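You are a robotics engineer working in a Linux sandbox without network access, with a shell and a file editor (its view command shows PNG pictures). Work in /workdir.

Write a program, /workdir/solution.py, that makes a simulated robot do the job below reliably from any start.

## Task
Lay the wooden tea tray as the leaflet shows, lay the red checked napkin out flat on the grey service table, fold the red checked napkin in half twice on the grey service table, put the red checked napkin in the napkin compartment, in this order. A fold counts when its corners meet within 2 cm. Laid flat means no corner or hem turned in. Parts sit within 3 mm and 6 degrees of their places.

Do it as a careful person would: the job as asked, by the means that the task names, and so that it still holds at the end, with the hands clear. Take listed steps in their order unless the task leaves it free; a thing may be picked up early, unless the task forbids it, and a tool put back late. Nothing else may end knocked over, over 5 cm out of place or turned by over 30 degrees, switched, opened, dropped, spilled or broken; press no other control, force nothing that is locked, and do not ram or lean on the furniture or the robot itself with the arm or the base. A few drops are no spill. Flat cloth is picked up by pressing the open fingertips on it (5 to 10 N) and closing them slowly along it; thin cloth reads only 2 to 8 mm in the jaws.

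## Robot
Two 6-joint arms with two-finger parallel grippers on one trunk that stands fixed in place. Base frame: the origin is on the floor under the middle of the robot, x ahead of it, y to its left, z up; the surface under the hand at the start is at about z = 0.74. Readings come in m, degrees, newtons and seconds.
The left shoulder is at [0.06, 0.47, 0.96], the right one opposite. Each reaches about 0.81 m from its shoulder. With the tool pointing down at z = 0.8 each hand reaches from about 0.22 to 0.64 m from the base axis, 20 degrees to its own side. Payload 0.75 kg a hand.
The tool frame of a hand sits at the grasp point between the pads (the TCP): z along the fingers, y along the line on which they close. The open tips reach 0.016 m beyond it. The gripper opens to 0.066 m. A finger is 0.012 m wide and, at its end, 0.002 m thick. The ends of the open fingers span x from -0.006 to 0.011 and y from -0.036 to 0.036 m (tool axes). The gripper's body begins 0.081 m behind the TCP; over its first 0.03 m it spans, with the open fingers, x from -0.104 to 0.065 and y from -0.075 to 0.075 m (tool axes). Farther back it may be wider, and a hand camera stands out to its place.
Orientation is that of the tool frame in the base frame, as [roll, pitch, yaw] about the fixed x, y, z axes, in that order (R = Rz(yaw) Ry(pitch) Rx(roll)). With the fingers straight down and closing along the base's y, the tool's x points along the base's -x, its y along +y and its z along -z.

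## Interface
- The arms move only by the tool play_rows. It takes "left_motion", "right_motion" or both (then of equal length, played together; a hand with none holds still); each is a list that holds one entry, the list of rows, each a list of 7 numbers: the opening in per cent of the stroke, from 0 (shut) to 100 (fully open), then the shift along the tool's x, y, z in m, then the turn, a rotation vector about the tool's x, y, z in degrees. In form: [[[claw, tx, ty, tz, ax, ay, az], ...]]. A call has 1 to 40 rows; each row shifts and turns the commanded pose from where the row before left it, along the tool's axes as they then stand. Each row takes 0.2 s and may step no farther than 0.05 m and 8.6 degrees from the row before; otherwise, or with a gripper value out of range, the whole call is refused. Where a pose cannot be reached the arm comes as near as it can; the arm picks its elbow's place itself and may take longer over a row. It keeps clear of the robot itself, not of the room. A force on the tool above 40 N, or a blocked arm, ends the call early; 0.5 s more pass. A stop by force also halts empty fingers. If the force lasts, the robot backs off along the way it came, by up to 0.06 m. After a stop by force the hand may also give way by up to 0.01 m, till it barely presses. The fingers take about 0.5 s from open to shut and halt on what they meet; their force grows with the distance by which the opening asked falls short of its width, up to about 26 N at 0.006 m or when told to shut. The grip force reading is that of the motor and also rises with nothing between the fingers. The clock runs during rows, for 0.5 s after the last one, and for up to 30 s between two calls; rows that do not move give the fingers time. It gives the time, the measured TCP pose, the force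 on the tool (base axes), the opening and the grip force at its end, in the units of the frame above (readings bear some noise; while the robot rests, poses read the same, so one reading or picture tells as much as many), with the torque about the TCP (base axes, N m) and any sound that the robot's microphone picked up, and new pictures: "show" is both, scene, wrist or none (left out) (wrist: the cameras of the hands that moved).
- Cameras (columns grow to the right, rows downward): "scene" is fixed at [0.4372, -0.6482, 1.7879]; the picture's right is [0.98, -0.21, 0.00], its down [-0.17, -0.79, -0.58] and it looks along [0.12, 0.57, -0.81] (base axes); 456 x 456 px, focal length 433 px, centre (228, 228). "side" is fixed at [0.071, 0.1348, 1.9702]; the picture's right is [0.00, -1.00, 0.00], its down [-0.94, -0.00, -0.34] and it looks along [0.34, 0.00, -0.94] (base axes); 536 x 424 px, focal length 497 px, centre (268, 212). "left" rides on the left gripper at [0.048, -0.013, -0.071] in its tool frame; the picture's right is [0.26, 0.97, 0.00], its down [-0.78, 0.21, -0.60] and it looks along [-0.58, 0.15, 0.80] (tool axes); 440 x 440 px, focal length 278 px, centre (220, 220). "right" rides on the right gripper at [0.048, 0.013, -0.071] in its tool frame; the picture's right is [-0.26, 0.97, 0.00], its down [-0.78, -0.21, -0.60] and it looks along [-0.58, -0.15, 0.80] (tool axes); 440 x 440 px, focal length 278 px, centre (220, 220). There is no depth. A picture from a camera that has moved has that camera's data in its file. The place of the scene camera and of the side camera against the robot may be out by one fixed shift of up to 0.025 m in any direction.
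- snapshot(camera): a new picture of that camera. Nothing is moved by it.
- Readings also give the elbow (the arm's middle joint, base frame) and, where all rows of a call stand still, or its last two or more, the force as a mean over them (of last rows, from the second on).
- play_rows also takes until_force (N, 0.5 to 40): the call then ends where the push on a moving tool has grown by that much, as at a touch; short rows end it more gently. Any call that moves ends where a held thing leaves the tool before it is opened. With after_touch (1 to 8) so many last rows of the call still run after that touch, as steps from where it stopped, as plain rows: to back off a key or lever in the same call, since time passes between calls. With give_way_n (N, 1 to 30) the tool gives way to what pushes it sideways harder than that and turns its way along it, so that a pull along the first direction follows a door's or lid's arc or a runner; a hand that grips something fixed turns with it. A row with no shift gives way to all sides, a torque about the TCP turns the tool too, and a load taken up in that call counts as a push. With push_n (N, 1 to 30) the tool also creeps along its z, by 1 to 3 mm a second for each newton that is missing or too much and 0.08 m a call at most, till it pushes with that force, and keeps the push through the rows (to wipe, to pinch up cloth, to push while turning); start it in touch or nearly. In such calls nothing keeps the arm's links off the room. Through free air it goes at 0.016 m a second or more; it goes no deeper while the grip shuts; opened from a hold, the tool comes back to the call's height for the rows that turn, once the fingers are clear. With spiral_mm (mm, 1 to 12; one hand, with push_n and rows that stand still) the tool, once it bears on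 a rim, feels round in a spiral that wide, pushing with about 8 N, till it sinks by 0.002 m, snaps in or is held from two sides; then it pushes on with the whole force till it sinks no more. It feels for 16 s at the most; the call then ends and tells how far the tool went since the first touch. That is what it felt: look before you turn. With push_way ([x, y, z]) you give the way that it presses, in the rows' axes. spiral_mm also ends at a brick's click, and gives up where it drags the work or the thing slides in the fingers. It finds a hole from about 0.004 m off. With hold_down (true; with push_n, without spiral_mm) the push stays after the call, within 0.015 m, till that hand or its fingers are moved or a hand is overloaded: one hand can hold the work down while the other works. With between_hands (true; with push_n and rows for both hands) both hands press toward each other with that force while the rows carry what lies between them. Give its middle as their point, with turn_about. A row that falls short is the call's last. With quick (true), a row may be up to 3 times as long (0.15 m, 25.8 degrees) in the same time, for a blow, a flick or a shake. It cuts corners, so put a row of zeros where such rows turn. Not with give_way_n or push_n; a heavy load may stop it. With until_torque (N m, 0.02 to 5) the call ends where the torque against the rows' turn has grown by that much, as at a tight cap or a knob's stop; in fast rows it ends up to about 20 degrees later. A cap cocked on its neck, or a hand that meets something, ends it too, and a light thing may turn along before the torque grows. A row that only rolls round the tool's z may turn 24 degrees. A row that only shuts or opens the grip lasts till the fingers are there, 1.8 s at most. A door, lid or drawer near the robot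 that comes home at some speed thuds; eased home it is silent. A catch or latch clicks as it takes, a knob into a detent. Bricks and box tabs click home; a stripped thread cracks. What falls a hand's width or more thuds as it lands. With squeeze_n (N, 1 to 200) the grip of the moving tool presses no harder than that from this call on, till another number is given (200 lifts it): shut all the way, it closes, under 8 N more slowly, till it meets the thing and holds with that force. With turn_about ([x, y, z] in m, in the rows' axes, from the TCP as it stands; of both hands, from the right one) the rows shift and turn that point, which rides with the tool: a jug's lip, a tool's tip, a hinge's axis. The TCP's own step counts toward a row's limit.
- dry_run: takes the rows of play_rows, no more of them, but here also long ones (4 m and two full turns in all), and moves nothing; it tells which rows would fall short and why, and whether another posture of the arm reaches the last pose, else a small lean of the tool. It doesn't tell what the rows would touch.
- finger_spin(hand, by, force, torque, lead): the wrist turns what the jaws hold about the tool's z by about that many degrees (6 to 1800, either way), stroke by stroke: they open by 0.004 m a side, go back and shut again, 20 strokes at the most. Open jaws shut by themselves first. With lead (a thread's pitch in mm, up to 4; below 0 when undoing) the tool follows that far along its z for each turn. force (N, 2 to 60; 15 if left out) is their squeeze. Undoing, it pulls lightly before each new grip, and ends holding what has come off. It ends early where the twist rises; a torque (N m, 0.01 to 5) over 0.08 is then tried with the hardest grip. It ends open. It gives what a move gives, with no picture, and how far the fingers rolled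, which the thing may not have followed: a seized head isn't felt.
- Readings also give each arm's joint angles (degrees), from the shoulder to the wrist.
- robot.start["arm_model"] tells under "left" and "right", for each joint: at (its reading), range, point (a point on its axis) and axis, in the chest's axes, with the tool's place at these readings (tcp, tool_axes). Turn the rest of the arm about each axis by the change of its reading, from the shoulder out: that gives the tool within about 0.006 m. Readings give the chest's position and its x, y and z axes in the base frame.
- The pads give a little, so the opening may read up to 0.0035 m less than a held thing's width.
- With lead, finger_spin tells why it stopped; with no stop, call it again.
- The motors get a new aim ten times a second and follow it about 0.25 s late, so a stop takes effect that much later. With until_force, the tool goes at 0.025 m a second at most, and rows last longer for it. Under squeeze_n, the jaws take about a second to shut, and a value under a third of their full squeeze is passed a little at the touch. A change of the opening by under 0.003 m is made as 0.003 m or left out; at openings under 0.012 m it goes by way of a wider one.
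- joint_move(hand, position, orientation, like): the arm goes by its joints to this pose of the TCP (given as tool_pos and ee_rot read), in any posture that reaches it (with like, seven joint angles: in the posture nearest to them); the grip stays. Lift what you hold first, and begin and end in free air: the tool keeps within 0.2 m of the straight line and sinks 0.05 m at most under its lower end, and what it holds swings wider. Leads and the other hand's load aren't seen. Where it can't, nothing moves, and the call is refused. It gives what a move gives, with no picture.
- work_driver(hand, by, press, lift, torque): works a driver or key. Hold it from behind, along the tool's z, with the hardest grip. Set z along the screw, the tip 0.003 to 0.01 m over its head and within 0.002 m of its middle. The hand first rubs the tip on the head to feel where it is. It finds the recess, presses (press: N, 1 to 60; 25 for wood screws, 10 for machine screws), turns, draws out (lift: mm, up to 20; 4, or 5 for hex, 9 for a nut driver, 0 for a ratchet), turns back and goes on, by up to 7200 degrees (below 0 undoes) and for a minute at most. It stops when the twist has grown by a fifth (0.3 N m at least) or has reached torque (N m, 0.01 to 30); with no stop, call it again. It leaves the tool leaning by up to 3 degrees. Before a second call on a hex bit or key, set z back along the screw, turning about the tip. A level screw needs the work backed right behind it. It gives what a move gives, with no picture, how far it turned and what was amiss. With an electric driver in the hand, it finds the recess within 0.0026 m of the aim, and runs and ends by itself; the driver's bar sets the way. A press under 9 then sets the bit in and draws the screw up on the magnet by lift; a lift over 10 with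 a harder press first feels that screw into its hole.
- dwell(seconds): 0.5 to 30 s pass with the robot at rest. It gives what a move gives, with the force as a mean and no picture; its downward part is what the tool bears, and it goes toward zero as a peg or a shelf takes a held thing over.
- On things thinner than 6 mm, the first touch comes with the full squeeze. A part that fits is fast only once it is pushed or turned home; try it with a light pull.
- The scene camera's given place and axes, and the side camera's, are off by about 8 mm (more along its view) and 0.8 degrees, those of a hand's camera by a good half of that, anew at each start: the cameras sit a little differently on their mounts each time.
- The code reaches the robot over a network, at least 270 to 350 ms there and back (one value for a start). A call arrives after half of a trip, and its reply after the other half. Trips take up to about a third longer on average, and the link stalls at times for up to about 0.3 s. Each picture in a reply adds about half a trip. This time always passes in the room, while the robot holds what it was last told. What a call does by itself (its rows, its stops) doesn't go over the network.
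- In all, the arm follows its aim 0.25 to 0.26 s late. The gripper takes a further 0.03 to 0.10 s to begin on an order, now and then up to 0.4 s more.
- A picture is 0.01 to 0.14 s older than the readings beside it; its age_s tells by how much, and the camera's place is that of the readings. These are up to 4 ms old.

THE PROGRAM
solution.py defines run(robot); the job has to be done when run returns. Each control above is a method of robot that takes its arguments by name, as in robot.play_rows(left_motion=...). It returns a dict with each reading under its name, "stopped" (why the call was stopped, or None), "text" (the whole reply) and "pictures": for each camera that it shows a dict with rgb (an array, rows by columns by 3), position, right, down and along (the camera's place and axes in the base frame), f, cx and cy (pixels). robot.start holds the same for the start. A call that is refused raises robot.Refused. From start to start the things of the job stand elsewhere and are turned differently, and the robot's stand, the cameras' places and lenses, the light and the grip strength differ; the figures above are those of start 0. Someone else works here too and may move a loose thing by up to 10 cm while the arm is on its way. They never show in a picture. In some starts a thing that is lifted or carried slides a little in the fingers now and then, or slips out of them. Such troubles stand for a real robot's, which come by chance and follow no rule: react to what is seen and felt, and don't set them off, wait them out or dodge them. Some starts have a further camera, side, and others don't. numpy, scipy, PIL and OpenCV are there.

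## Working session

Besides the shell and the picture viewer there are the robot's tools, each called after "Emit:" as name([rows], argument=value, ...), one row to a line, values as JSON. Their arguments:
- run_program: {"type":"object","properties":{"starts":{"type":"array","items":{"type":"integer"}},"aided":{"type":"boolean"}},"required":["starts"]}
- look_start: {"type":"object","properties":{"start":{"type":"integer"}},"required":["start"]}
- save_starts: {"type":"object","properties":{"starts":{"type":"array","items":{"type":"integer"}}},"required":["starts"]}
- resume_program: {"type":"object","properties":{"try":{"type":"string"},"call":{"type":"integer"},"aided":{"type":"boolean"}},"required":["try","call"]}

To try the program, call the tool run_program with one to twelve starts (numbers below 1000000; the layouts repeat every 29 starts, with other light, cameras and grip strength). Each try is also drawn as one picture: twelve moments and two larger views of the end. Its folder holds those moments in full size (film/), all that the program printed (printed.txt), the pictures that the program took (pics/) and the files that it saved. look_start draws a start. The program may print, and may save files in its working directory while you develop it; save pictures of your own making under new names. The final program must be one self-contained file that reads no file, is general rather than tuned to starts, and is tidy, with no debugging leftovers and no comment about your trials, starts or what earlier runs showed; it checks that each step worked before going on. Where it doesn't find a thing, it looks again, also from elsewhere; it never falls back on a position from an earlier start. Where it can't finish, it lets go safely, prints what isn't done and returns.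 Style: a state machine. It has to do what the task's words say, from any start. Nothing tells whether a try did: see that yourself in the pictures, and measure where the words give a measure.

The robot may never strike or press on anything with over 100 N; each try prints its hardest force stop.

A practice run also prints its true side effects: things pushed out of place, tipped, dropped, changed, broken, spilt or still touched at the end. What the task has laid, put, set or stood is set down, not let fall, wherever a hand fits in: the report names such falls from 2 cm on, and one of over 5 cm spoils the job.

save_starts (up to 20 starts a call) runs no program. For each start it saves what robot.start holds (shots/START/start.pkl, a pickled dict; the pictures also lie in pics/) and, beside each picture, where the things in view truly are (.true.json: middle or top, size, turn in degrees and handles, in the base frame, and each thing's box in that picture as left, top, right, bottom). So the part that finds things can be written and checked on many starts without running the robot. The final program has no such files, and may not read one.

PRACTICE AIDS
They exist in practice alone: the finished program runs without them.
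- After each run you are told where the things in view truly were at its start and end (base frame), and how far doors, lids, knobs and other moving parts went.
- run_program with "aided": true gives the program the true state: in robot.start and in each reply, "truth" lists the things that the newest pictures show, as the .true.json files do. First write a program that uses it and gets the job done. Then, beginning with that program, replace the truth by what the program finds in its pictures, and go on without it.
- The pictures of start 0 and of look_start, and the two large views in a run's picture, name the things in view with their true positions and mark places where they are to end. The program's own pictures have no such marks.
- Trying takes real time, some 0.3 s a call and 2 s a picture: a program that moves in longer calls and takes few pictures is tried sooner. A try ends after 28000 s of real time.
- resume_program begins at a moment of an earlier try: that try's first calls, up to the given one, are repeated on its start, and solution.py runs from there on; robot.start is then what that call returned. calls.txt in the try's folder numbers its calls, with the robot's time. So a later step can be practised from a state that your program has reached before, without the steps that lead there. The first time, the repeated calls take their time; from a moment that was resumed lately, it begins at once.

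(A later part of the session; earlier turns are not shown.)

```bash
cd /workdir/dev; cat src/l_folder.py
```

```text
# ---------------------------------------------------------------- the napkin

AHEAD, LEFTWARD = np.eye(3)[:2]
CORNER_SIGNS = np.array([[1, 1, 0], [-1, 1, 0], [-1, -1, 0], [1, -1, 0]])
FIRST_LAY = ((0.26, 0.165), (0.21, 0.145), (0.16, 0.128), (0.1, 0.09), (0.04, 0.037), (0.0, 0.012))
SECOND_LAY = ((0.232, 0.156, 0.5), (0.19, 0.146, 0.63), (0.15, 0.132, 0.75), (0.11, 0.105, 0.88),
              (0.07, 0.07, 1.0), (0.035, 0.038, 0.88), (0.0, 0.012, 0.6))       # way left, height, share of the roll
SECOND_LAY_TILT = {"left": 0.015, "right": -0.01}    # so that the loose corners land before the crease does
SECOND_LAY_ROLL = {"left": -5, "right": -25}
SECOND_LAY_DRIFT = 0.02    # draws the upper layers towards the open side, where the lowest one tends to stick out
PINCH_MARGIN = 0.003       # the fingertips land this far short of the upper layer, so that they bear on the lower one
SHOVEL_TILT = 30
WHEEL_BACK = 20     # turning too far and back again undoes the lag of the lowest layer


class Folder:
    """Lays the napkin out, folds it and stows it.

    Each fold is made by pinching the napkin at both ends of its middle line, lifting it till both halves hang
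    side by side, and drawing it down onto the table. The middle line runs along one edge of a pale stripe.
    """

    def __init__(self, rig, room):
        self.rig, self.room = rig, room
        self.near = self.spot

    @property
    def spot(self):
        """Where the napkin is laid out: beside the tray, and short of any tea things that still stand beyond."""
        wall = self.room.tray.p[1] + TRAY_HALF[1]
        halfway = [(wall + pose.p[1] - 0.035) / 2 for pose in self.room.parts.values() if pose.p[1] > wall + 0.3]
        return np.array([self.room.tray.p[0] - 0.02, max(min([max(wall + 0.19, 0.05)] + halfway), wall + 0.175), TABLE_Z])

    def through(self, *stations, **options):
        """Takes the hands through stations, each a pose by hand."""
        stopped = self.rig.follow({hand: [station[hand] for station in stations] for hand in stations[0]}, **options)
        print('  ! gap',round(1000*min(map(gap_between,stations)))) if len(stations[0])>1 and min(map(gap_between,stations))<.011 else 0  # DEV
        if stopped:
            raise Trouble(f"the hands were stopped: {stopped}")

    def survey(self):
        """Looks at the napkin with both hands' cameras, from more places till all of its rim has been seen."""
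        views, cloth = [], None
        for aside in ((0, 0), (0.07, 0), (-0.07, 0.02), (0.05, -0.06), (0, 0.15)):
            over = np.clip(self.near + [*aside, 0], [0.33, -0.05, 0], [0.5, 0.25, 1])
            if min(self.rig[hand].pose.p[2] for hand in HANDS) < TRAVEL_HEIGHT - 0.01:
                self.through({hand: self.rig[hand].pose.raised(max(TRAVEL_HEIGHT - self.rig[hand].pose.p[2], 0))
                              for hand in HANDS})
            self.through(Span(over, 90, 0.36, (0, 0)).poses(0.25), opening=FULL_OPENING, step=0.04, rest=1, show=True)
            views += self.rig.views.values()
            with suppress(Trouble):
                cloth = Cloth(views, self.near)
                self.near = cloth.centre
                if cloth.hidden.mean() < 0.01:
                    break
        if cloth is None:
            raise Trouble("the napkin is not in sight")
        DEV.seen(self,cloth,len(views))  # DEV
        return cloth

    def inspect(self, hand, point, z=TABLE_Z):
        """Looks at the folded napkin with one hand's camera, the other hand out of the way."""
        self.rig.park(OTHER[hand])
        views, cloth = [], None
        for roll in (0, 60, -60):
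            self.rig.travel(hand, best_viewpoint(self.rig[hand], self.room, at_height(point, z), 0.25, roll),
                            opening=FULL_OPENING, rest=1, show=True)
            views.append(self.rig.views[hand])
            with suppress(Trouble):
                cloth = Cloth(views, point, 0.2, z + 0.004)
                point = cloth.centre
                if cloth.hidden.mean() < 0.01:
                    break
        if cloth is None:
            raise Trouble("the napkin is not in sight")
        self.near = cloth.centre
        DEV.seen(self,cloth,len(views))  # DEV
        return cloth

    def lies_flat(self, cloth):
        """Whether the napkin lies open and smooth on its spot."""
        pose = cloth.pose
        return (cloth.area > 0.96 * NAPKIN_SIDE ** 2 and cloth.sides.min() > NAPKIN_SIDE - 0.009
                and norm(pose.p - self.spot) < 0.02 and abs(bearing(pose.R[:, 0])) < 5)

    def towing(self, hand, cloth):
        """The way along which a finger of this hand takes a corner on its side to where it belongs.

        Cloth follows a pull and buckles under a push, so it is the corner that has to go more outwards.
        """
        start, goal, options = cloth.pose, Pose(self.spot), []
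        for index in (0, 1) if hand == "left" else (3, 2):
            signs = CORNER_SIGNS[index]
            corner = signs * NAPKIN_SIDE / 2
            slack = start.inverse()(at_height(cloth.corners[index], TABLE_Z)) - corner
            pull = (goal(corner) - start(corner + slack)) @ start.R @ signs
            options += [(pull - 0.5 * sum(inset), corner - signs * [*inset, 0], slack, signs)
                        for inset in product(np.arange(0.03, 0.17, 0.02), (0.026, 0.05, 0.075))]
        options.sort(key=lambda option: -option[0])
        for (_, place, slack, signs), lean in product(options, (0, 10, -10, 20, -20, 30)):
            points = [Pose(start.p + share * (goal.p - start.p), spin(bearing(start.R[:, 0]) * (1 - share)))
                      (place + (1 - share) * slack + 0.001 * share * signs) for share in (0, 0.33, 0.67, 1)]
            path = [standing_on(point, hand_axes(hand, point, lean)) for point in points]
            if (at_ease(hand, path[0].raised(0.04), *path)
                    and not any(self.room.rise(*hand_balls(pose, 0.016)) for pose in path)):
                print('   drag',hand,mm(place[:2]),lean,'by',mm((points[-1]-points[0])[:2]))  # DEV
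                return path
        raise Trouble(f"the {hand} hand can't get at the napkin")

    def square_up(self, cloth):
        """Draws the open napkin to its spot, and smooth, under a fingertip of each hand."""
        paths = {hand: self.towing(hand, cloth) for hand in HANDS}
        self.through(*[{hand: paths[hand][0].raised(height) for hand in HANDS} for height in (0.14, 0.05)],
                     opening=0.016, step=0.04)
        pressed = press_down(self.rig, {hand: paths[hand][0] for hand in HANDS}, 3)
        sunk = {hand: self.rig[hand].pose.p[2] - paths[hand][0].p[2] - 0.004 for hand in HANDS}
        self.through(*[{hand: paths[hand][k].raised(sunk[hand]) for hand in HANDS} for k in (1, 2, 3)],
                     step=0.008, rest=1, **pressed)
        self.through(*[{hand: paths[hand][-1].raised(height) for hand in HANDS} for height in (0.02, 0.14)], step=0.02)
        self.near = self.spot

    def look_at_ends(self, span, opening, bands, side, hemless=None):
        """Hovers over both ends of a span. Gives for each the point where the middle line meets the edge,
        and the breadth of the lower layer that lies bare there; the line runs on one `side` of its stripe."""
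        rig = self.rig
        self.through(span.poses(0.12), span.poses(0.055), opening=opening, rest=1, show=True)
        found, views = {}, dict(rig.views)
        for hand in HANDS:
            end, outward, pictures = span.end(hand), span.outward(hand), [views[hand]]
            for aside in (0.025, -0.025, None):
                try:
                    reach, strip = Cloth(pictures, end, 0.1, hem=0.02 * (hand != hemless)).edge(end, outward, 0.018)
                    break
                except Trouble:
                    if aside is None:
                        raise
                    rig.go(hand, span.pose(hand, 0.08).shifted(aside * outward), rest=1, show=True)
                    pictures.append(rig.views[hand])
            if abs(reach - 0.01) > 0.035:
                raise Trouble("the napkin is not where it was")
            edge = end + reach * outward
            offset = max((stripe_beside(view, edge, -outward, bands[hand](strip)) for view in pictures),
                         key=lambda stripe: stripe[1])[0]
            found[hand] = edge + offset * np.cross(UP, -outward) + STRIPE_WIDTH / 2 * side, strip
            print('   end',hand,'reach %.1f strip %.1f offset %.1f'%(reach*1000,strip*1000,offset*1000),len(pictures))  # DEV
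        return found

    def take_up(self, span, pressed, sound):
        """Lifts the pinches a little, or undoes them if they aren't sound; gives the span that they hold."""
        rig = self.rig
        if min(rig[hand].opening for hand in HANDS) < EMPTY_PINCH or not sound:
            spread(rig, HANDS, pressed)
            raise Trouble("a pinch hasn't taken the napkin as it should")
        span = span.through(*(toe_of(rig[hand]) for hand in HANDS))
        self.through(span.poses(0.03), opening=0.0, step=0.01, rest=1)
        self.check_hold(HANDS)
        return span

    def check_hold(self, hands):
        if min(self.rig[hand].opening for hand in hands) < THINNEST_HOLD:
            raise Trouble("the napkin has slipped out of the fingers")

    def release(self, poses, way):
        self.rig.grip(poses, 0.022, 1)
        self.through(*[{hand: pose.shifted(ahead * way + up * UP) for hand, pose in poses.items()}
                       for ahead, up in ((0.012, 0.006), (0.03, 0.025), (0.02, 0.13))], step=0.015)

    def fold_once(self, cloth):
        """Lays the near half on the far half, with the crease on the far side."""
        rig, pose, opening = self.rig, cloth.pose, 0.045
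        span, near = Span(pose.p, bearing(pose.R[:, 1]), NAPKIN_SIDE - 0.03, (0, 8)), -pose.R[:, 0]
        self.through(span.poses(0.2), opening=opening, step=0.045)
        ends = self.look_at_ends(span, opening, {"left": lambda _: (0.01, 0.018), "right": lambda _: (0.004, 0.016)},
                                 near, hemless="right")
        span = span.through(*(ends[hand][0] - 0.012 * span.outward(hand) for hand in HANDS))
        pressed = land(rig, {hand: span.upright(hand) for hand in HANDS}, 6, near,
                       lambda hand: (toe_of(rig[hand]) - span.end(hand)) @ near, {"left": 0.0025, "right": 0.0025})
        gather(rig, HANDS, pressed)
        print('   shut w',*[round(rig[h].opening*1e4) for h in HANDS],'drift 0 0')  # DEV
        span = self.take_up(span, pressed, max(rig[hand].opening for hand in HANDS) < WAD)
        end = replace(span, centre=np.array([max(self.spot[0] - 0.008, 0.44), 0.06, 0]), bearing=90, leans=(2, 20))
        stations = [replace(end, centre=end.centre - back * AHEAD).poses(height) for back, height in FIRST_LAY]
        self.through(replace(span, leans=(4, 18)).poses(0.17), step=0.025)
        self.through({hand: pose.raised(0.012) for hand, pose in stations[0].items()}, stations[0], step=0.025, rest=1)
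        self.through(*stations[1:], step=0.02, rest=1)
        self.release(stations[-1], AHEAD)
        self.near = at_height(end.centre - 0.075 * AHEAD, TABLE_Z)

    def pinch_across(self, cloth, choosy):
        """Pinches the once folded napkin at the middle of its crease and of its open side."""
        rig, pose, opening = self.rig, cloth.pose, 0.05
        far, left = pose.R[:, 0], pose.R[:, 1]
        span = Span(pose.p - 0.003 * far, bearing(far), 0.15, (0, 20), (True, False)).leaning()
        self.through({"left": span.pose("left", 0.16).shifted(np.array([0.02, 0.08, 0])),
                      "right": span.pose("right", 0.16).shifted(-0.06 * LEFTWARD)}, opening=opening, step=0.04)
        ends = self.look_at_ends(span, opening, {"left": lambda _: (0.012, 0.026),
                                                 "right": lambda strip: (strip + 0.011, strip + 0.02)}, left)
        (crease, _), (edge, strip) = ends.values()
        inset = np.clip(strip, 0.005, 0.018) - PINCH_MARGIN
        span = span.through(crease - 0.017 * far, edge + inset * far - 0.001 * left).leaning()
        rig.grip(["left"], 0.044, 1)

        def miss(hand):
            if hand == "right":
                return (toe_of(rig[hand]) - span.end(hand)) @ left
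            offset = stripe_beside(rig.look(hand), toe_of(rig[hand]), -far, (0.022, 0.034))[0]
            return offset - STRIPE_WIDTH / 2 + 0.0015

        def even():
            """The left hand has drawn in as much cloth from either side."""
            view, point = rig.look("left"), toe_of(rig["left"])
            stripes = [aside - stripe_beside(view, point + aside * left, -far, (0.012, 0.024), 0.016)[0]
                       for aside in (0.024, -0.03)]
            print('   stripes',mm(stripes))  # DEV
            return np.allclose(stripes, (0.0183, -0.0258), atol=0.005)

        pressed = land(rig, {hand: span.upright(hand) for hand in HANDS}, 6, left, miss, {"left": 0.0012, "right": 0.003})
        print('   balanced %.1f %.1f'%(1000*miss('left'),1000*miss('right')),'along',*['%.1f'%(1000*(toe_of(rig[h])-span.end(h))@far) for h in HANDS],span.leans)  # DEV
        gather(rig, HANDS, pressed)
        print('   shut w',*[round(rig[h].opening*1e4) for h in HANDS],'drift 0 0')  # DEV
        sound = not choosy or (all(pinch_thickness(rig[hand]) < DOUBLE_WAD[hand] for hand in HANDS) and even())
        print('   thick %.0f force %.0f'%(1e4*pinch_thickness(rig['right']),rig['right'].squeeze))  # DEV
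        if sound and rig["right"].opening > EMPTY_PINCH and pinch_thickness(rig["right"]) < TWO_LAYERS:
            span = replace(span, leans=(span.leans[0], span.leans[1] + 4))
            self.bite_again(span, pressed)
        return self.take_up(span, pressed, sound)

    def bite_again(self, span, pressed):
        """The right hand has gathered only the lower layer: it leaves that ridge standing and gathers the upper one."""
        rig, arm = self.rig, self.rig["right"]
        rig.grip(["right"], 0.014, 2, **pressed)
        rig.go("right", arm.pose.raised(0.025), step=0.01)
        goal = span.upright("right").shifted(-(PINCH_MARGIN + 0.009) * span.outward("right"))
        rig.go("right", goal.raised(0.025), opening=0.048, rest=2)
        DEV.pic(self,'bite','right')  # DEV
        pressed = press_down(rig, {"right": goal}, 5)
        balance(rig, ["right"], pressed)
        gather(rig, ["right"], pressed)
        print('   again w',round(arm.opening*1e4),round(arm.squeeze))  # DEV
        DEV.pic(self,'bitten','right')  # DEV

    def fold_again(self, cloth, choosy):
        """Folds the halves together and lays them down with the spine towards the robot, the crease to the left."""
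        span = self.pinch_across(cloth, choosy)
        end = replace(span, centre=np.array([np.clip(self.spot[0] - 0.048, 0.32, 0.335), 0.07, 0]), bearing=90,
                      length=span.length + 0.002)
        swing = level(end.centre + 0.225 * AHEAD + SECOND_LAY_DRIFT * LEFTWARD - span.centre)
        carried = [replace(span, centre=span.centre + share * swing, length=span.length + 0.002 * share,
                           leans=(span.leans[0], span.leans[1] + 3 * (1 - share)),
                           bearing=span.bearing + share * (90 - span.bearing)) for share in (0, 0.25, 0.5, 0.75)]
        self.through(*[{"left": each.pose("left", 0.18), "right": each.pose("right", 0.165)} for each in carried],
                     step=0.025)
        stations = [{hand: replace(end, centre=end.centre + back * AHEAD + SECOND_LAY_DRIFT * min(back / 0.07, 1) * LEFTWARD)
                     .pose(hand, height + SECOND_LAY_TILT[hand] * min(back / 0.11, 1), SECOND_LAY_ROLL[hand] * roll)
                     for hand in HANDS} for back, height, roll in SECOND_LAY]
        self.through({hand: pose.raised(0.016) for hand, pose in stations[0].items()}, stations[0], step=0.025, rest=2)
        self.through(*stations[1:], step=0.045, rest=1)
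        print('   held w',*[round(self.rig[h].opening*1e4) for h in HANDS])  # DEV
        self.release(stations[-1], -AHEAD)
        self.through({hand: stations[-1][hand].shifted(np.array([0.03, side * 0.12, 0.2]))
                      for hand, side in zip(HANDS, (1, -1))}, step=0.045)
        self.near = at_height(end.centre + 0.075 * AHEAD, TABLE_Z)

    def wheel(self, cloth, turning):
        """Turns the folded napkin on the table under two pressed fingers, and brings it in line with its compartment."""
        rig, start = self.rig, cloth.centre + 0.003 * UP
        end = at_height(self.room.tray(COMPARTMENT + [0, 0.33, 0]), start[2])
        angles = np.r_[np.linspace(0, turning + WHEEL_BACK, 7), turning + WHEEL_BACK / 2, turning]
        for forward in (-90, 180, 0, 90):
            path = [reaching("left", start + min(k / 6, 1) * (end - start), facing(forward + angle, 0))
                    for k, angle in enumerate(angles)]
            if np.ptp([joints_of("left", pose)[5] for pose in path]) < 150 and at_ease("left", *path):
                break
        rig.park("right")
        rig.travel("left", path[0].raised(0.04), opening=0.062, rest=1)
        pressed = press_down(rig, {"left": path[0]}, 7)
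        balance(rig, ["left"], pressed)
        sunk = rig["left"].pose.p[2] - path[0].p[2] - 0.004
        self.through(*[{"left": pose.raised(sunk)} for pose in path[1:]], step=0.012, rest=1, **pressed)
        rig.go("left", path[-1].raised(0.02), path[-1].raised(0.15), step=0.02)
        self.near = end

    def draw_top_layer(self, cloth, recess):
        """Slides the top layer's corner out to the others under lightly pressed fingertips."""
        rig, pull = self.rig, unit(recess) * min(norm(recess) - 0.003, 0.015)
        start = reaching("right", cloth.corners[0] - recess - 0.036 * heading(cloth.yaw + 45) + 0.002 * UP,
                         facing(cloth.yaw, 0))
        print('   pull',mm(pull[:2]),'rise %.0f'%(1000*self.room.rise(*hand_balls(start.shifted(pull),.02),.004)),np.round(start.R[:,2],2))  # DEV
        rig.travel("right", start.raised(0.04), opening=0.02, rest=1)
        pressed = press_down(rig, {"right": start}, 2)
        end = rig["right"].pose.shifted(pull)
        self.through({"right": end.raised(-0.003)}, step=0.004, rest=1, **pressed)
        rig.go("right", end.raised(0.02), end.raised(0.12), step=0.015)

    def take_spine(self, cloth):
        """The left hand holds the napkin down while a finger of the right one pushes its spine up into the jaws."""
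        rig, arm, opening = self.rig, self.rig["right"], 0.034
        inward = heading(cloth.yaw + 90)
        reaches = [cloth.edge(cloth.centre + along * heading(cloth.yaw), -inward, 0.012)[0] for along in (-0.045, 0, 0.045)]
        spine, forward = cloth.centre - reaches[1] * inward, cloth.yaw + np.degrees((reaches[0] - reaches[2]) / 0.09)
        inward, axes = heading(forward + 90), turn(SHOVEL_TILT * heading(forward)) @ facing(forward, 0)
        finger = TIP - [0, opening / 2, 0]
        start = Pose(spine - 0.012 * inward - axes @ finger, axes)
        hold = max((standing_on(spine + 0.125 * inward + 0.004 * UP, facing(*option))
                    for option in product((90, -90), sorted(range(-24, 25, 4), key=abs))),
                   key=lambda pose: (at_ease("left", pose),
                                     min(gap_between({"left": pose, "right": start.shifted(0.03 * inward)}), 0.02)))
        print('   shovel',at_ease('right',start),'gap',round(1000*gap_between({'left':hold,'right':start.shifted(.03*inward)})),'fw %.0f'%forward,np.round(hold.R[:,2],2),np.round(hold.R[:,0],2))  # DEV
        rig.travel("right", start.raised(0.06).shifted(-0.02 * inward), opening=opening)
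        rig.travel("left", hold.raised(0.04), opening=0.05, rest=1)
        rig.grip(["left"], 0.05, 1, hold_down=True, **press_down(rig, {"left": hold}, 5))
        rig.settle({"right": start.raised(0.012)}, within=0.002, tries=2)
        rig.go("right", start.raised(-0.003), step=0.005, rest=1)
        pressed = {"push_n": 2, "push_way": (-axes[2]).tolist()}
        rig.grip(["right"], opening, 2, **pressed)
        stroke = arm.pose.R.T @ inward * ((spine - arm.pose(finger)) @ inward + 0.017)
        rig.play({"right": 6 * [[still(opening)[0], *stroke / 6, 0, 0, 0]] + [still(opening)]}, **pressed)
        print('   in',np.round(1000*(arm.pose(finger)-spine),1))  # DEV
        gather(rig, ["right"], pressed, -axes[:, 1])
        rig.go("left", hold.raised(0.02), hold.raised(0.15).shifted(0.05 * inward), step=0.02)
        point = at_height(arm.pose(TIP) - 0.008 * inward, TABLE_Z + 0.02)
        self.through({"right": reaching("right", point, facing(forward, 0))}, opening=0.0, step=0.008, rest=1)
        print('   spine w',round(arm.opening*1e4))  # DEV
        self.check_hold(["right"])

    def draw_in(self):
        """Draws the napkin by its spine over the tray's rim and lays it in the compartment."""
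        tray = self.room.tray
        axes, inward = facing(bearing(tray.R[:, 0]), 0), tray.R[:, 1]
        stations = [{"right": reaching("right", tray(COMPARTMENT + [0.008, across, height - TRAY_FLOOR]), axes)}
                    for across, height in ((0.18, 0.06), (0.08, 0.06), (0.01, 0.036), (-0.058, 0.018))]
        if DEV.trace: [(DEV.say(self,f'stow{k}'),self.through(st,step=.025)) for k,st in enumerate(stations)]; DEV.say(self,'stow4'); stations=stations[-1:]  # DEV
        self.through(*stations, step=0.025, rest=1)
        self.check_hold(["right"])
        self.rig.grip(["right"], 0.022, 2)
        self.through(*[{"right": stations[-1]["right"].shifted(up * UP - 0.018 * inward)} for up in (0.022, 0.12)],
                     step=0.012)
        self.near = tray(COMPARTMENT)
```

```bash
cd /workdir/dev; cat t_redo.py; ls /workdir; ls /workdir/runs 2>/dev/null | tail -20
```

```text
import sys,glob,re
from t_all import *
for run in list(range(35,52))+[int(a) for a in sys.argv[1:]]:
    for d in sorted(glob.glob(f'/workdir/runs/{run:03d}_start*')):
        try: r=row(d); out=open(d+'/out.txt').read()
        except Exception: continue
        L=pickle.load(open(d+'/log.pkl','rb')); es=[e for e in L if e['tag'] in('fold_again','bite') and e['call']=='play_rows']
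        g=[k for k,e in enumerate(es) if 'right_motion' in e['kw'] and e['kw']['right_motion'][0][-1][0]==0 and 'push_n' in e['kw']]
        g=[k for k in g if k+1 not in g]
        if len(g)<2: continue
        t=lambda e,h:'%.0f'%(1e4*e[h+'_grip_width']+.36*e[h+'_finger_force'])
        st=re.findall(r'end right reach \S+ strip (\S+)',out)[1:]
        print(d[-12:].replace('_start','/'),' > '.join((t(es[k],'left')+'/' if 'left_motion' in es[k]['kw'] else 'bite ')+t(es[k],'right') for k in g),'st',*st,'| M %.0f tray %.0f'%(r.get('tablem',np.nan),r.get('traym',np.nan)), 'a',f(r['table'][[0,3,2,1],0]) if 'table' in r else '','b',f(r['table'][[0,3,2,1],1]) if 'table' in r else '')
dev
pics
runs
shots
solution.py
start0
view
056_start204
056_start205
056_start206
056_start207
056_start209
056_start210
056_start211
056_start212
057_start271
057_start272
057_start273
057_start274
057_start275
057_start276
057_start277
057_start278
057_start279
057_start280
057_start281
057_start282
```

```bash
cd /workdir/dev; python3 t_redo.py 2>&1 | tail -70; cat src/y_job.py
```

```text
035/169 54/53 > 29/38 > 29/34 st 15.0 16.5 18.0 | M 22 tray 19 a  -2  -3   4   2 b -12   5   9  -2
035/171 33/39 > 27/38 st 13.5 17.5 | M 18 tray 21 a   3  -5   0   2 b  -2   2   9  -9
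035/179 27/35 > 36/35 > 36/33 > 35/40 st 15.0 16.0 12.0 6.0 | M 36 tray 31 a  -4 -14  -0  19 b   1   3   9 -12
035/180 40/47 > 40/46 st 12.0 14.0 | M 11 tray 12 a   0  -3   1   2 b  -1   3   4  -6
035/188 54/43 > 73/114 > 40/36 > 34/32 st 14.0 15.0 13.0 12.5 | M 45 tray 42 a  13  -5 -11   3 b -14 -11  25   0
035/202 27/35 > 31/35 > 39/42 st 18.0 15.0 13.5 | M 9 tray 7 a   3  -2  -2   0 b  -5   1   1   3
/035/38 32/52 > 29/32 > 42/47 st 14.5 17.5 15.5 | M 205 tray 194 a  79 -86 -67  73 b -43 -14 100 -43
/035/44 33/49 > 36/24 > 36/42 > 36/39 st 14.5 16.0 13.0 13.0 | M 22 tray 23 a  -5 -11   7  10 b   3  -4   9  -9
/035/46 29/28 > 29/46 st 13.5 13.5 | M 5 tray 13 a  -2   2  -2   1 b  -2  -0   2   1
036/188 72/45 > 30/37 st 13.0 14.0 | M 15 tray 14 a  -3  -5   5   3 b   1   7  -2  -5
038/169 44/40 > 26/35 st 12.0 12.5 | M 15 tray 8 a  -4  -4   8   0 b  -3  -4   5   1
038/205 39/34 > 27/34 > 42/43 st 15.0 19.5 | M 40 tray 35 a -11  -9  23  -2 b   2   8 -14   4
038/206 29/26 > 29/26 > 50/68 st 16.0 17.0 | M 46 tray 31 a -29  -2  15  16 b  -2   3   7  -9
038/211 27/29 > 27/28 > 33/47 st 25.0 15.0 12.5 | M 38 tray 29 a -19  -2  12   9 b -15   5   8   2
038/214 40/35 > 27/35 > 29/37 st 17.5 12.5 | M 9 tray 16 a  -4   3   4  -3 b  -3   3   3  -2
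043/212 30/46 > 36/41 st 16.0 18.0 | M 27 tray 28 a  -9 -10  17   1 b  -1   0  -1   1
044/218 7/40 > 56/44 st 13.5 13.5 | M 19 tray 22 a   2  -6  -5   9 b  -4   1   7  -5
044/230 49/44 > 29/48 st 14.0 11.5 | M 19 tray 21 a   3   9  -2 -10 b  -4   0   2   1
047/207 26/24 > 66/34 st 13.5 19.5 | M 34 tray 10 a  -4   6  14 -17 b  -0  -3  -5   9
048/203 44/42 > 30/56 st 13.5 15.0 | M 16 tray 14 a   7   2  -4  -5 b  -7   1   4   2
048/204 26/36 > bite 30 st 25.0 12.0 | M 166 tray nan a  53 -60 -62  68 b -26  -3  67 -37
048/206 29/29 > bite 45 st 16.5 | M 7 tray 10 a   1   2   1  -4 b  -2  -0   4  -1
048/207 30/33 > bite 27 st 25.0 12.0 | M 160 tray nan a  60 -83 -42  66 b -38   9  74 -45
048/210 28/27 > bite 61 st 15.0 | M 10 tray 8 a  -4   1   3  -0 b  -4  -2   4   3
048/212 30/34 > bite 23 st 13.0 | M 185 tray nan a  70 -90 -52  72 b -54  36  72 -53
048/213 23/30 > bite 26 st 13.0 | M 30 tray 27 a  -3 -10  19  -7 b  -8  -3  -0  11
048/221 26/33 > bite 50 st 12.0 | M 9 tray 256 a  -2   2   3  -3 b  -4  -1   4   2
048/230 25/30 > bite 26 st 12.0 | M 17 tray 10 a  -4  -6   6   4 b  -8  -1   6   3
049/205 38/27 > bite 45 st 15.0 | M 27 tray 12 a -15   1  10   5 b  -4  -4   4   4
049/206 27/27 > bite 29 st 14.0 | M 55 tray 56 a -34  -7  20  20 b  -5   6   9 -10
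049/210 24/29 > bite 29 st 25.0 13.5 | M 57 tray 58 a  10 -11  -3   3 b -29  -8  27  10
049/211 33/31 > bite 41 st 14.0 | M 13 tray 9 a   1  -8   4   2 b  -8   2   4   3
049/214 24/24 > bite 29 st 17.0 | M 50 tray 53 a -33   7  14  12 b   6   4   5 -15
049/221 36/25 > bite 28 st 12.0 | M nan tray nan a  b 
049/224 31/25 > bite 33 st 25.0 12.0 | M 35 tray 27 a  14 -10  -6   2 b -15  11  12  -7
049/228 26/8 > bite 25 st 12.0 | M 182 tray nan a  69 -76 -65  72 b -40  -1  81 -39
050/205 27/30 > bite 50 st 14.5 | M 9 tray 10 a   5  -1  -2  -3 b  -3   0   2   0
050/206 26/31 > bite 38 st 18.0 | M 21 tray 19 a  -7  -8   7   8 b  -2   3  10 -10
050/211 31/28 > bite 38 st 15.0 | M 34 tray 54 a  10   2  -9  -3 b  -8 -13  19   2
050/224 27/30 > bite 45 st 13.0 | M 11 tray 9 a   6  -1  -0  -4 b  -4   1   2   1
050/227 33/24 > bite 31 st 14.0 | M 20 tray 22 a   4  -8   6  -2 b -12   0   8   3
050/228 30/9 > bite 112 st 13.0 | M 232 tray nan a  86 -89 -77  79 b -60  -8 105 -38
051/237 28/28 > 107/45 st 14.0 18.0 | M 17 tray 16 a   1 -10   6   3 b  -5  -1   4   2


# ---------------------------------------------------------------- the job as a state machine

HOME = {"left": Pose(np.array([0.33, 0.40, 1.08]), turn([0, 15, 0]) @ DOWN),
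        "right": Pose(np.array([0.30, -0.33, 1.05]), turn([0, 12, 0]) @ DOWN)}
TRAY_VIEWS = {"right": [(0.28, 0, 60), (0.22, 20, 20), (0.22, 0, -25), (0.28, 0, -70)],
              "left": [(0.36, 35, -60), (0.42, 20, 0), (0.34, 35, 60), (0.30, 40, 125)]}
TRAY_SEARCH = ((0.45, -0.25), (0.45, -0.45), (0.45, -0.05))


def survey_tray(rig):
    """Finds the tray, and with it the true places of the hand cameras and the arms' joint offsets."""
    survey, mounts = Survey(rig), {hand: [] for hand in HANDS}

    def sight(hand, near, span):
        arm = rig[hand]
        mounts[hand].append(locate_camera(rig.views[hand].picture, arm.given_mount, FULL_OPENING))
        arm.mount = max(mounts[hand], key=lambda found: found[1])[0]
        view = arm.view(rig.views[hand].picture)
        fit = fit_tray(view, spot_tray(view, near, span))
        if fit.support > 0.8 and fit.seen > 0.3:
            survey.note(hand, view, fit, 0 if survey.marks else survey.new_mark(fit.pose))
            survey.calibrate()

    rig.follow({hand: [HOME[hand]] for hand in HANDS}, opening=FULL_OPENING, step=0.04, rest=1, show=True)
    sight("right", at_height(TRAY_SEARCH[0], TABLE_Z), 0.25)
    for spot in TRAY_SEARCH:
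        if not survey.marks:
            rig.travel("right", viewpoint(rig["right"], at_height(spot, TABLE_Z), 0.34), rest=1, show=True)
            sight("right", at_height(spot, TABLE_Z), 0.25)
    if not survey.marks:
        raise Trouble("the tray is not in sight")
    for hand, views in TRAY_VIEWS.items():
        for distance, lean, roll in views:
            pose = viewpoint(rig[hand], survey.marks[0]([0.05, 0, 0.01]), distance, lean, roll)
            if pose:
                rig.travel(hand, pose, rest=1, show=True)
                sight(hand, survey.marks[0].p, 0.08)
        rig.go(hand, rig[hand].pose.raised(0.04), PARKED[hand], step=0.04)
    if min(sum(seen[0] == hand for seen in survey.sightings) for hand in HANDS) < 2:
        raise Trouble("too few clear pictures of the tray")
    return survey


class Job:
    """Each state is a method that does one step, checks it, and names the state that follows."""

    def __init__(self, robot):
        self.rig = Rig(robot)
        self.waiter = self.folder = self.cloth = self.face = self.recess = None
        self.corrections, self.steps_done, self.turn_due = Counter(), 0, 0.0

    @property
    def part(self):
        return next((part for part in (POT, INFUSER, FILLED_POT, LID, CUP) if part not in self.waiter.laid), None)

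    def find_tray(self):
        self.waiter = Waiter(survey_tray(self.rig))
        self.folder = Folder(self.rig, self.waiter.room)
        self.rig.robot.note(cal={h:(self.rig[h].offsets,self.rig[h].shift,self.rig[h].mount.p,self.rig[h].mount.R) for h in HANDS},tray=(self.waiter.room.tray.p,self.waiter.room.tray.R))  # DEV
        return "find_parts"

    def find_parts(self):
        self.rig.robot.tag='survey parts'  # DEV
        missing = self.waiter.search(part for part in PARTS if part not in self.waiter.laid)
        if self.cloth is None:
            return "free_parts"
        if self.part is INFUSER and INFUSER in missing and self.corrections["righting"] < 4:
            return "right_infuser"
        if self.part in missing:
            raise Trouble(f"the {self.part.name} is not in sight")
        return "next_part"

    def right_infuser(self):
        """An infuser that stands nowhere, not even on the pot, has fallen over."""
        self.corrections["righting"] += 1
        if self.waiter.is_seated(INFUSER) or INFUSER in self.waiter.room.parts:
            return "check_part"
        self.waiter.right_infuser()
        return "find_parts"

    def free_parts(self):
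        """A napkin that lies against one of the tea things, or may be hiding one, is drawn aside first."""
        self.cloth, found = self.folder.survey(), self.waiter.room.parts
        print('  gaps',*['%.0f'%(1000*self.cloth.gap_to(pose.p)) for pose in self.waiter.room.parts.values()])  # DEV
        in_the_way = len(found) < len(PARTS) or any(self.cloth.gap_to(pose.p) < 0.024 for pose in found.values())
        return "lay_flat" if in_the_way else "next_part"

    def next_part(self):
        if self.part is None:
            return "recalibrate"
        if self.part is FILLED_POT:
            parts = self.waiter.room.parts
            parts[FILLED_POT] = parts.pop(POT, None) or parts[FILLED_POT]
            parts.pop(INFUSER, None)
            return "check_part"
        if self.part not in self.waiter.room.parts:
            return "find_parts"
        near_right = norm(level(self.waiter.room.parts[self.part].p - SHOULDERS["right"])) < 0.64
        return "place_part" if near_right else "hand_over"

    def hand_over(self):
        self.rig.park("right")
        self.waiter.hand_over(self.part)
        return "place_part"

    def place_part(self):
        self.rig.park("left")
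        self.waiter.move("right", self.part, self.waiter.place_of(self.part), precise=True)
        return "check_part"

    def check_part(self):
        part = self.part
        if part in (INFUSER, LID):
            miss = 0.0 if self.waiter.is_seated(part) else np.inf
        else:
            miss = self.waiter.miss_of(part)
        if miss < min(0.45 + 0.05 * self.corrections[part], 1.0):
            self.waiter.laid.append(part)
            return "next_part"
        self.corrections[part] += 1
        if self.corrections[part] > 12 or (part is FILLED_POT and miss == np.inf):
            raise Trouble(f"the {part.name} won't come into its place")
        if part is LID and self.waiter.is_on_pot(LID) and self.corrections[LID] % 3:
            return "tamp_lid"
        return "nudge_pot" if part is FILLED_POT or (part is POT and miss < 3.5) else "next_part"

    def nudge_pot(self):
        self.waiter.nudge_pot(self.part)
        return "check_part"

    def tamp_lid(self):
        self.waiter.tamp_lid()
        return "check_part"

    def recalibrate(self):
        """Both cameras have now seen the same things in the middle of the table, which ties the arms together."""
        self.steps_done = 1
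        survey, room = self.waiter.survey, self.waiter.room
        since = survey.marks[0].inverse() @ room.tray
        room.tray = survey.calibrate() @ since
        self.rig.robot.note(cal2={h:(self.rig[h].offsets,self.rig[h].shift,self.rig[h].mount.p,self.rig[h].mount.R) for h in HANDS},tray2=(room.tray.p,room.tray.R))  # DEV
        return "check_flat"

    def check_flat(self):
        self.cloth = self.folder.survey()
        if not self.folder.lies_flat(self.cloth) and self.corrections["flat"] < 4:
            self.corrections["flat"] += 1
            return "lay_flat"
        del self.corrections["flat"]
        if self.part:
            return "find_parts"
        if self.cloth.area < 0.9 * NAPKIN_SIDE ** 2:
            raise Trouble("the napkin doesn't lie flat")
        self.steps_done = 2
        return "fold_once"

    def lay_flat(self):
        self.folder.square_up(self.cloth)
        return "check_flat"

    def fold_once(self):
        self.folder.fold_once(self.cloth)
        return "check_first_fold"

    def check_first_fold(self):
        self.cloth = self.folder.survey()
        if self.cloth.area > 0.85 * NAPKIN_SIDE ** 2:
            return "check_flat"
        if not self.cloth.is_folded(1):
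            raise Trouble("the napkin doesn't lie folded in half")
        return "fold_again"

    def fold_again(self):
        self.corrections["second fold"] += 1
        self.folder.fold_again(self.cloth, choosy=self.corrections["second fold"] <= 1)
        return "check_second_fold"

    def check_second_fold(self):
        self.cloth = self.folder.inspect("left", self.folder.near)
        if self.cloth.is_folded(1):
            return "check_first_fold"
        if not self.cloth.is_folded(2):
            raise Trouble("the napkin doesn't lie folded twice")
        self.steps_done, self.turn_due, self.face = 3, 90 - self.cloth.yaw, self.cloth.face(self.cloth.yaw)
        self.rig.park("left")
        self.waiter.follow_tray(self.waiter.look_at("right", self.waiter.room.tray([0.03, 0, 0.01]), 0.28))
        return "turn_napkin"

    def turn_napkin(self):
        self.corrections["turn"] += 1
        self.folder.wheel(self.cloth, self.turn_due)
        return "check_turn"

    def check_turn(self):
        """The spine is to face the tray. The outline is square, so it is the stripes that tell its sides apart."""
        self.cloth = self.folder.inspect("right", self.folder.near)
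        self.turn_due = 90 - max(self.cloth.yaw + np.array([0, 90]), key=lambda yaw: self.cloth.likeness(yaw, self.face))
        print('  like',*['%.2f'%self.cloth.likeness(self.cloth.yaw+q,self.face) for q in (0,90)],'due %.0f'%self.turn_due)  # DEV
        if abs(self.turn_due) > 12 and self.corrections["turn"] < 4:
            return "turn_napkin"
        if abs(self.turn_due) > 40:
            raise Trouble("the napkin won't turn")
        return "take_napkin"

    def take_napkin(self):
        self.folder.take_spine(self.cloth)
        return "stow_napkin"

    def stow_napkin(self):
        self.folder.draw_in()
        return "check_napkin"

    def check_napkin(self):
        self.cloth = self.folder.inspect("right", self.folder.near, TABLE_Z + TRAY_FLOOR)
        print('  in box',mm((self.cloth.centre-self.waiter.room.tray(COMPARTMENT))[:2]),'tray',mm((self.rig.robot.truth['wooden tea tray']['centre']-self.waiter.room.tray.p)[:2]) if 'wooden tea tray' in self.rig.robot.truth else '')  # DEV
        beyond = np.abs(self.waiter.room.tray.inverse()(self.cloth.rim) - COMPARTMENT)[:, :2] - COMPARTMENT_HALF
        print('  beyond',mm(beyond.max(0)),'folded',self.cloth.is_folded(2))  # DEV
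        if beyond.min(0)[1] > 0:
            return "check_turn"
        if beyond.max() > 0.02 or not self.cloth.is_folded(2):
            raise Trouble("the napkin doesn't lie folded in its compartment")
        self.recess = self.cloth.recess()
        print('  recess',mm(self.recess[:2]))  # DEV
        if norm(self.recess) > 0.01 and self.corrections["corners"] < 3:
            return "even_corners"
        self.steps_done = 4 if norm(self.recess) < 0.02 else 2
        return "finish"

    def even_corners(self):
        self.corrections["corners"] += 1
        self.folder.draw_top_layer(self.cloth, self.recess)
        return "check_napkin"

    def finish(self):
        for hand in HANDS:
            self.rig.park(hand)
        return "done"

    def let_go(self):
        """Opens both hands where they are and lifts them clear."""
        for hand in HANDS:
            arm = self.rig[hand]
            if arm.pose.p[2] < TRAVEL_HEIGHT:
                self.rig.grip([hand], min(max(arm.claw, arm.opening + 0.016), FULL_OPENING), 2)
                self.rig.go(hand, Pose(at_height(arm.pose.p, TRAVEL_HEIGHT), arm.pose.R), step=0.015)


AFTER_TROUBLE = {"find_parts": "check_part", "right_infuser": "find_parts", "hand_over": "find_parts",
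                 "place_part": "find_parts", "nudge_pot": "check_part", "tamp_lid": "check_part",
                 "lay_flat": "check_flat", "fold_once": "check_first_fold", "fold_again": "check_first_fold",
                 "turn_napkin": "check_turn", "take_napkin": "check_turn", "stow_napkin": "check_napkin",
                 "even_corners": "check_napkin"}
STEPS = ("lay the tea tray", "lay the napkin out flat", "fold the napkin twice", "put the napkin in its compartment")


def run(robot):
    job, state, troubles = Job(robot), "find_tray", Counter()
    state=DEV.begin(job)  # DEV
    while state != "done":
        state=DEV.enter(job,state)  # DEV
        try:
            state = getattr(job, state)()
        except (Trouble, robot.Refused) as trouble:
            print(f"{state}: {trouble}")
            job.let_go()
            troubles[state] += 1
            if troubles[state] > (2 if state.startswith("check") else 5):
                state = "done" if state == "finish" else "finish"
            else:
                state = AFTER_TROUBLE.get(state, state)
    print("Not done: " + "; ".join(STEPS[job.steps_done:]) if job.steps_done < len(STEPS) else "Done.")
```

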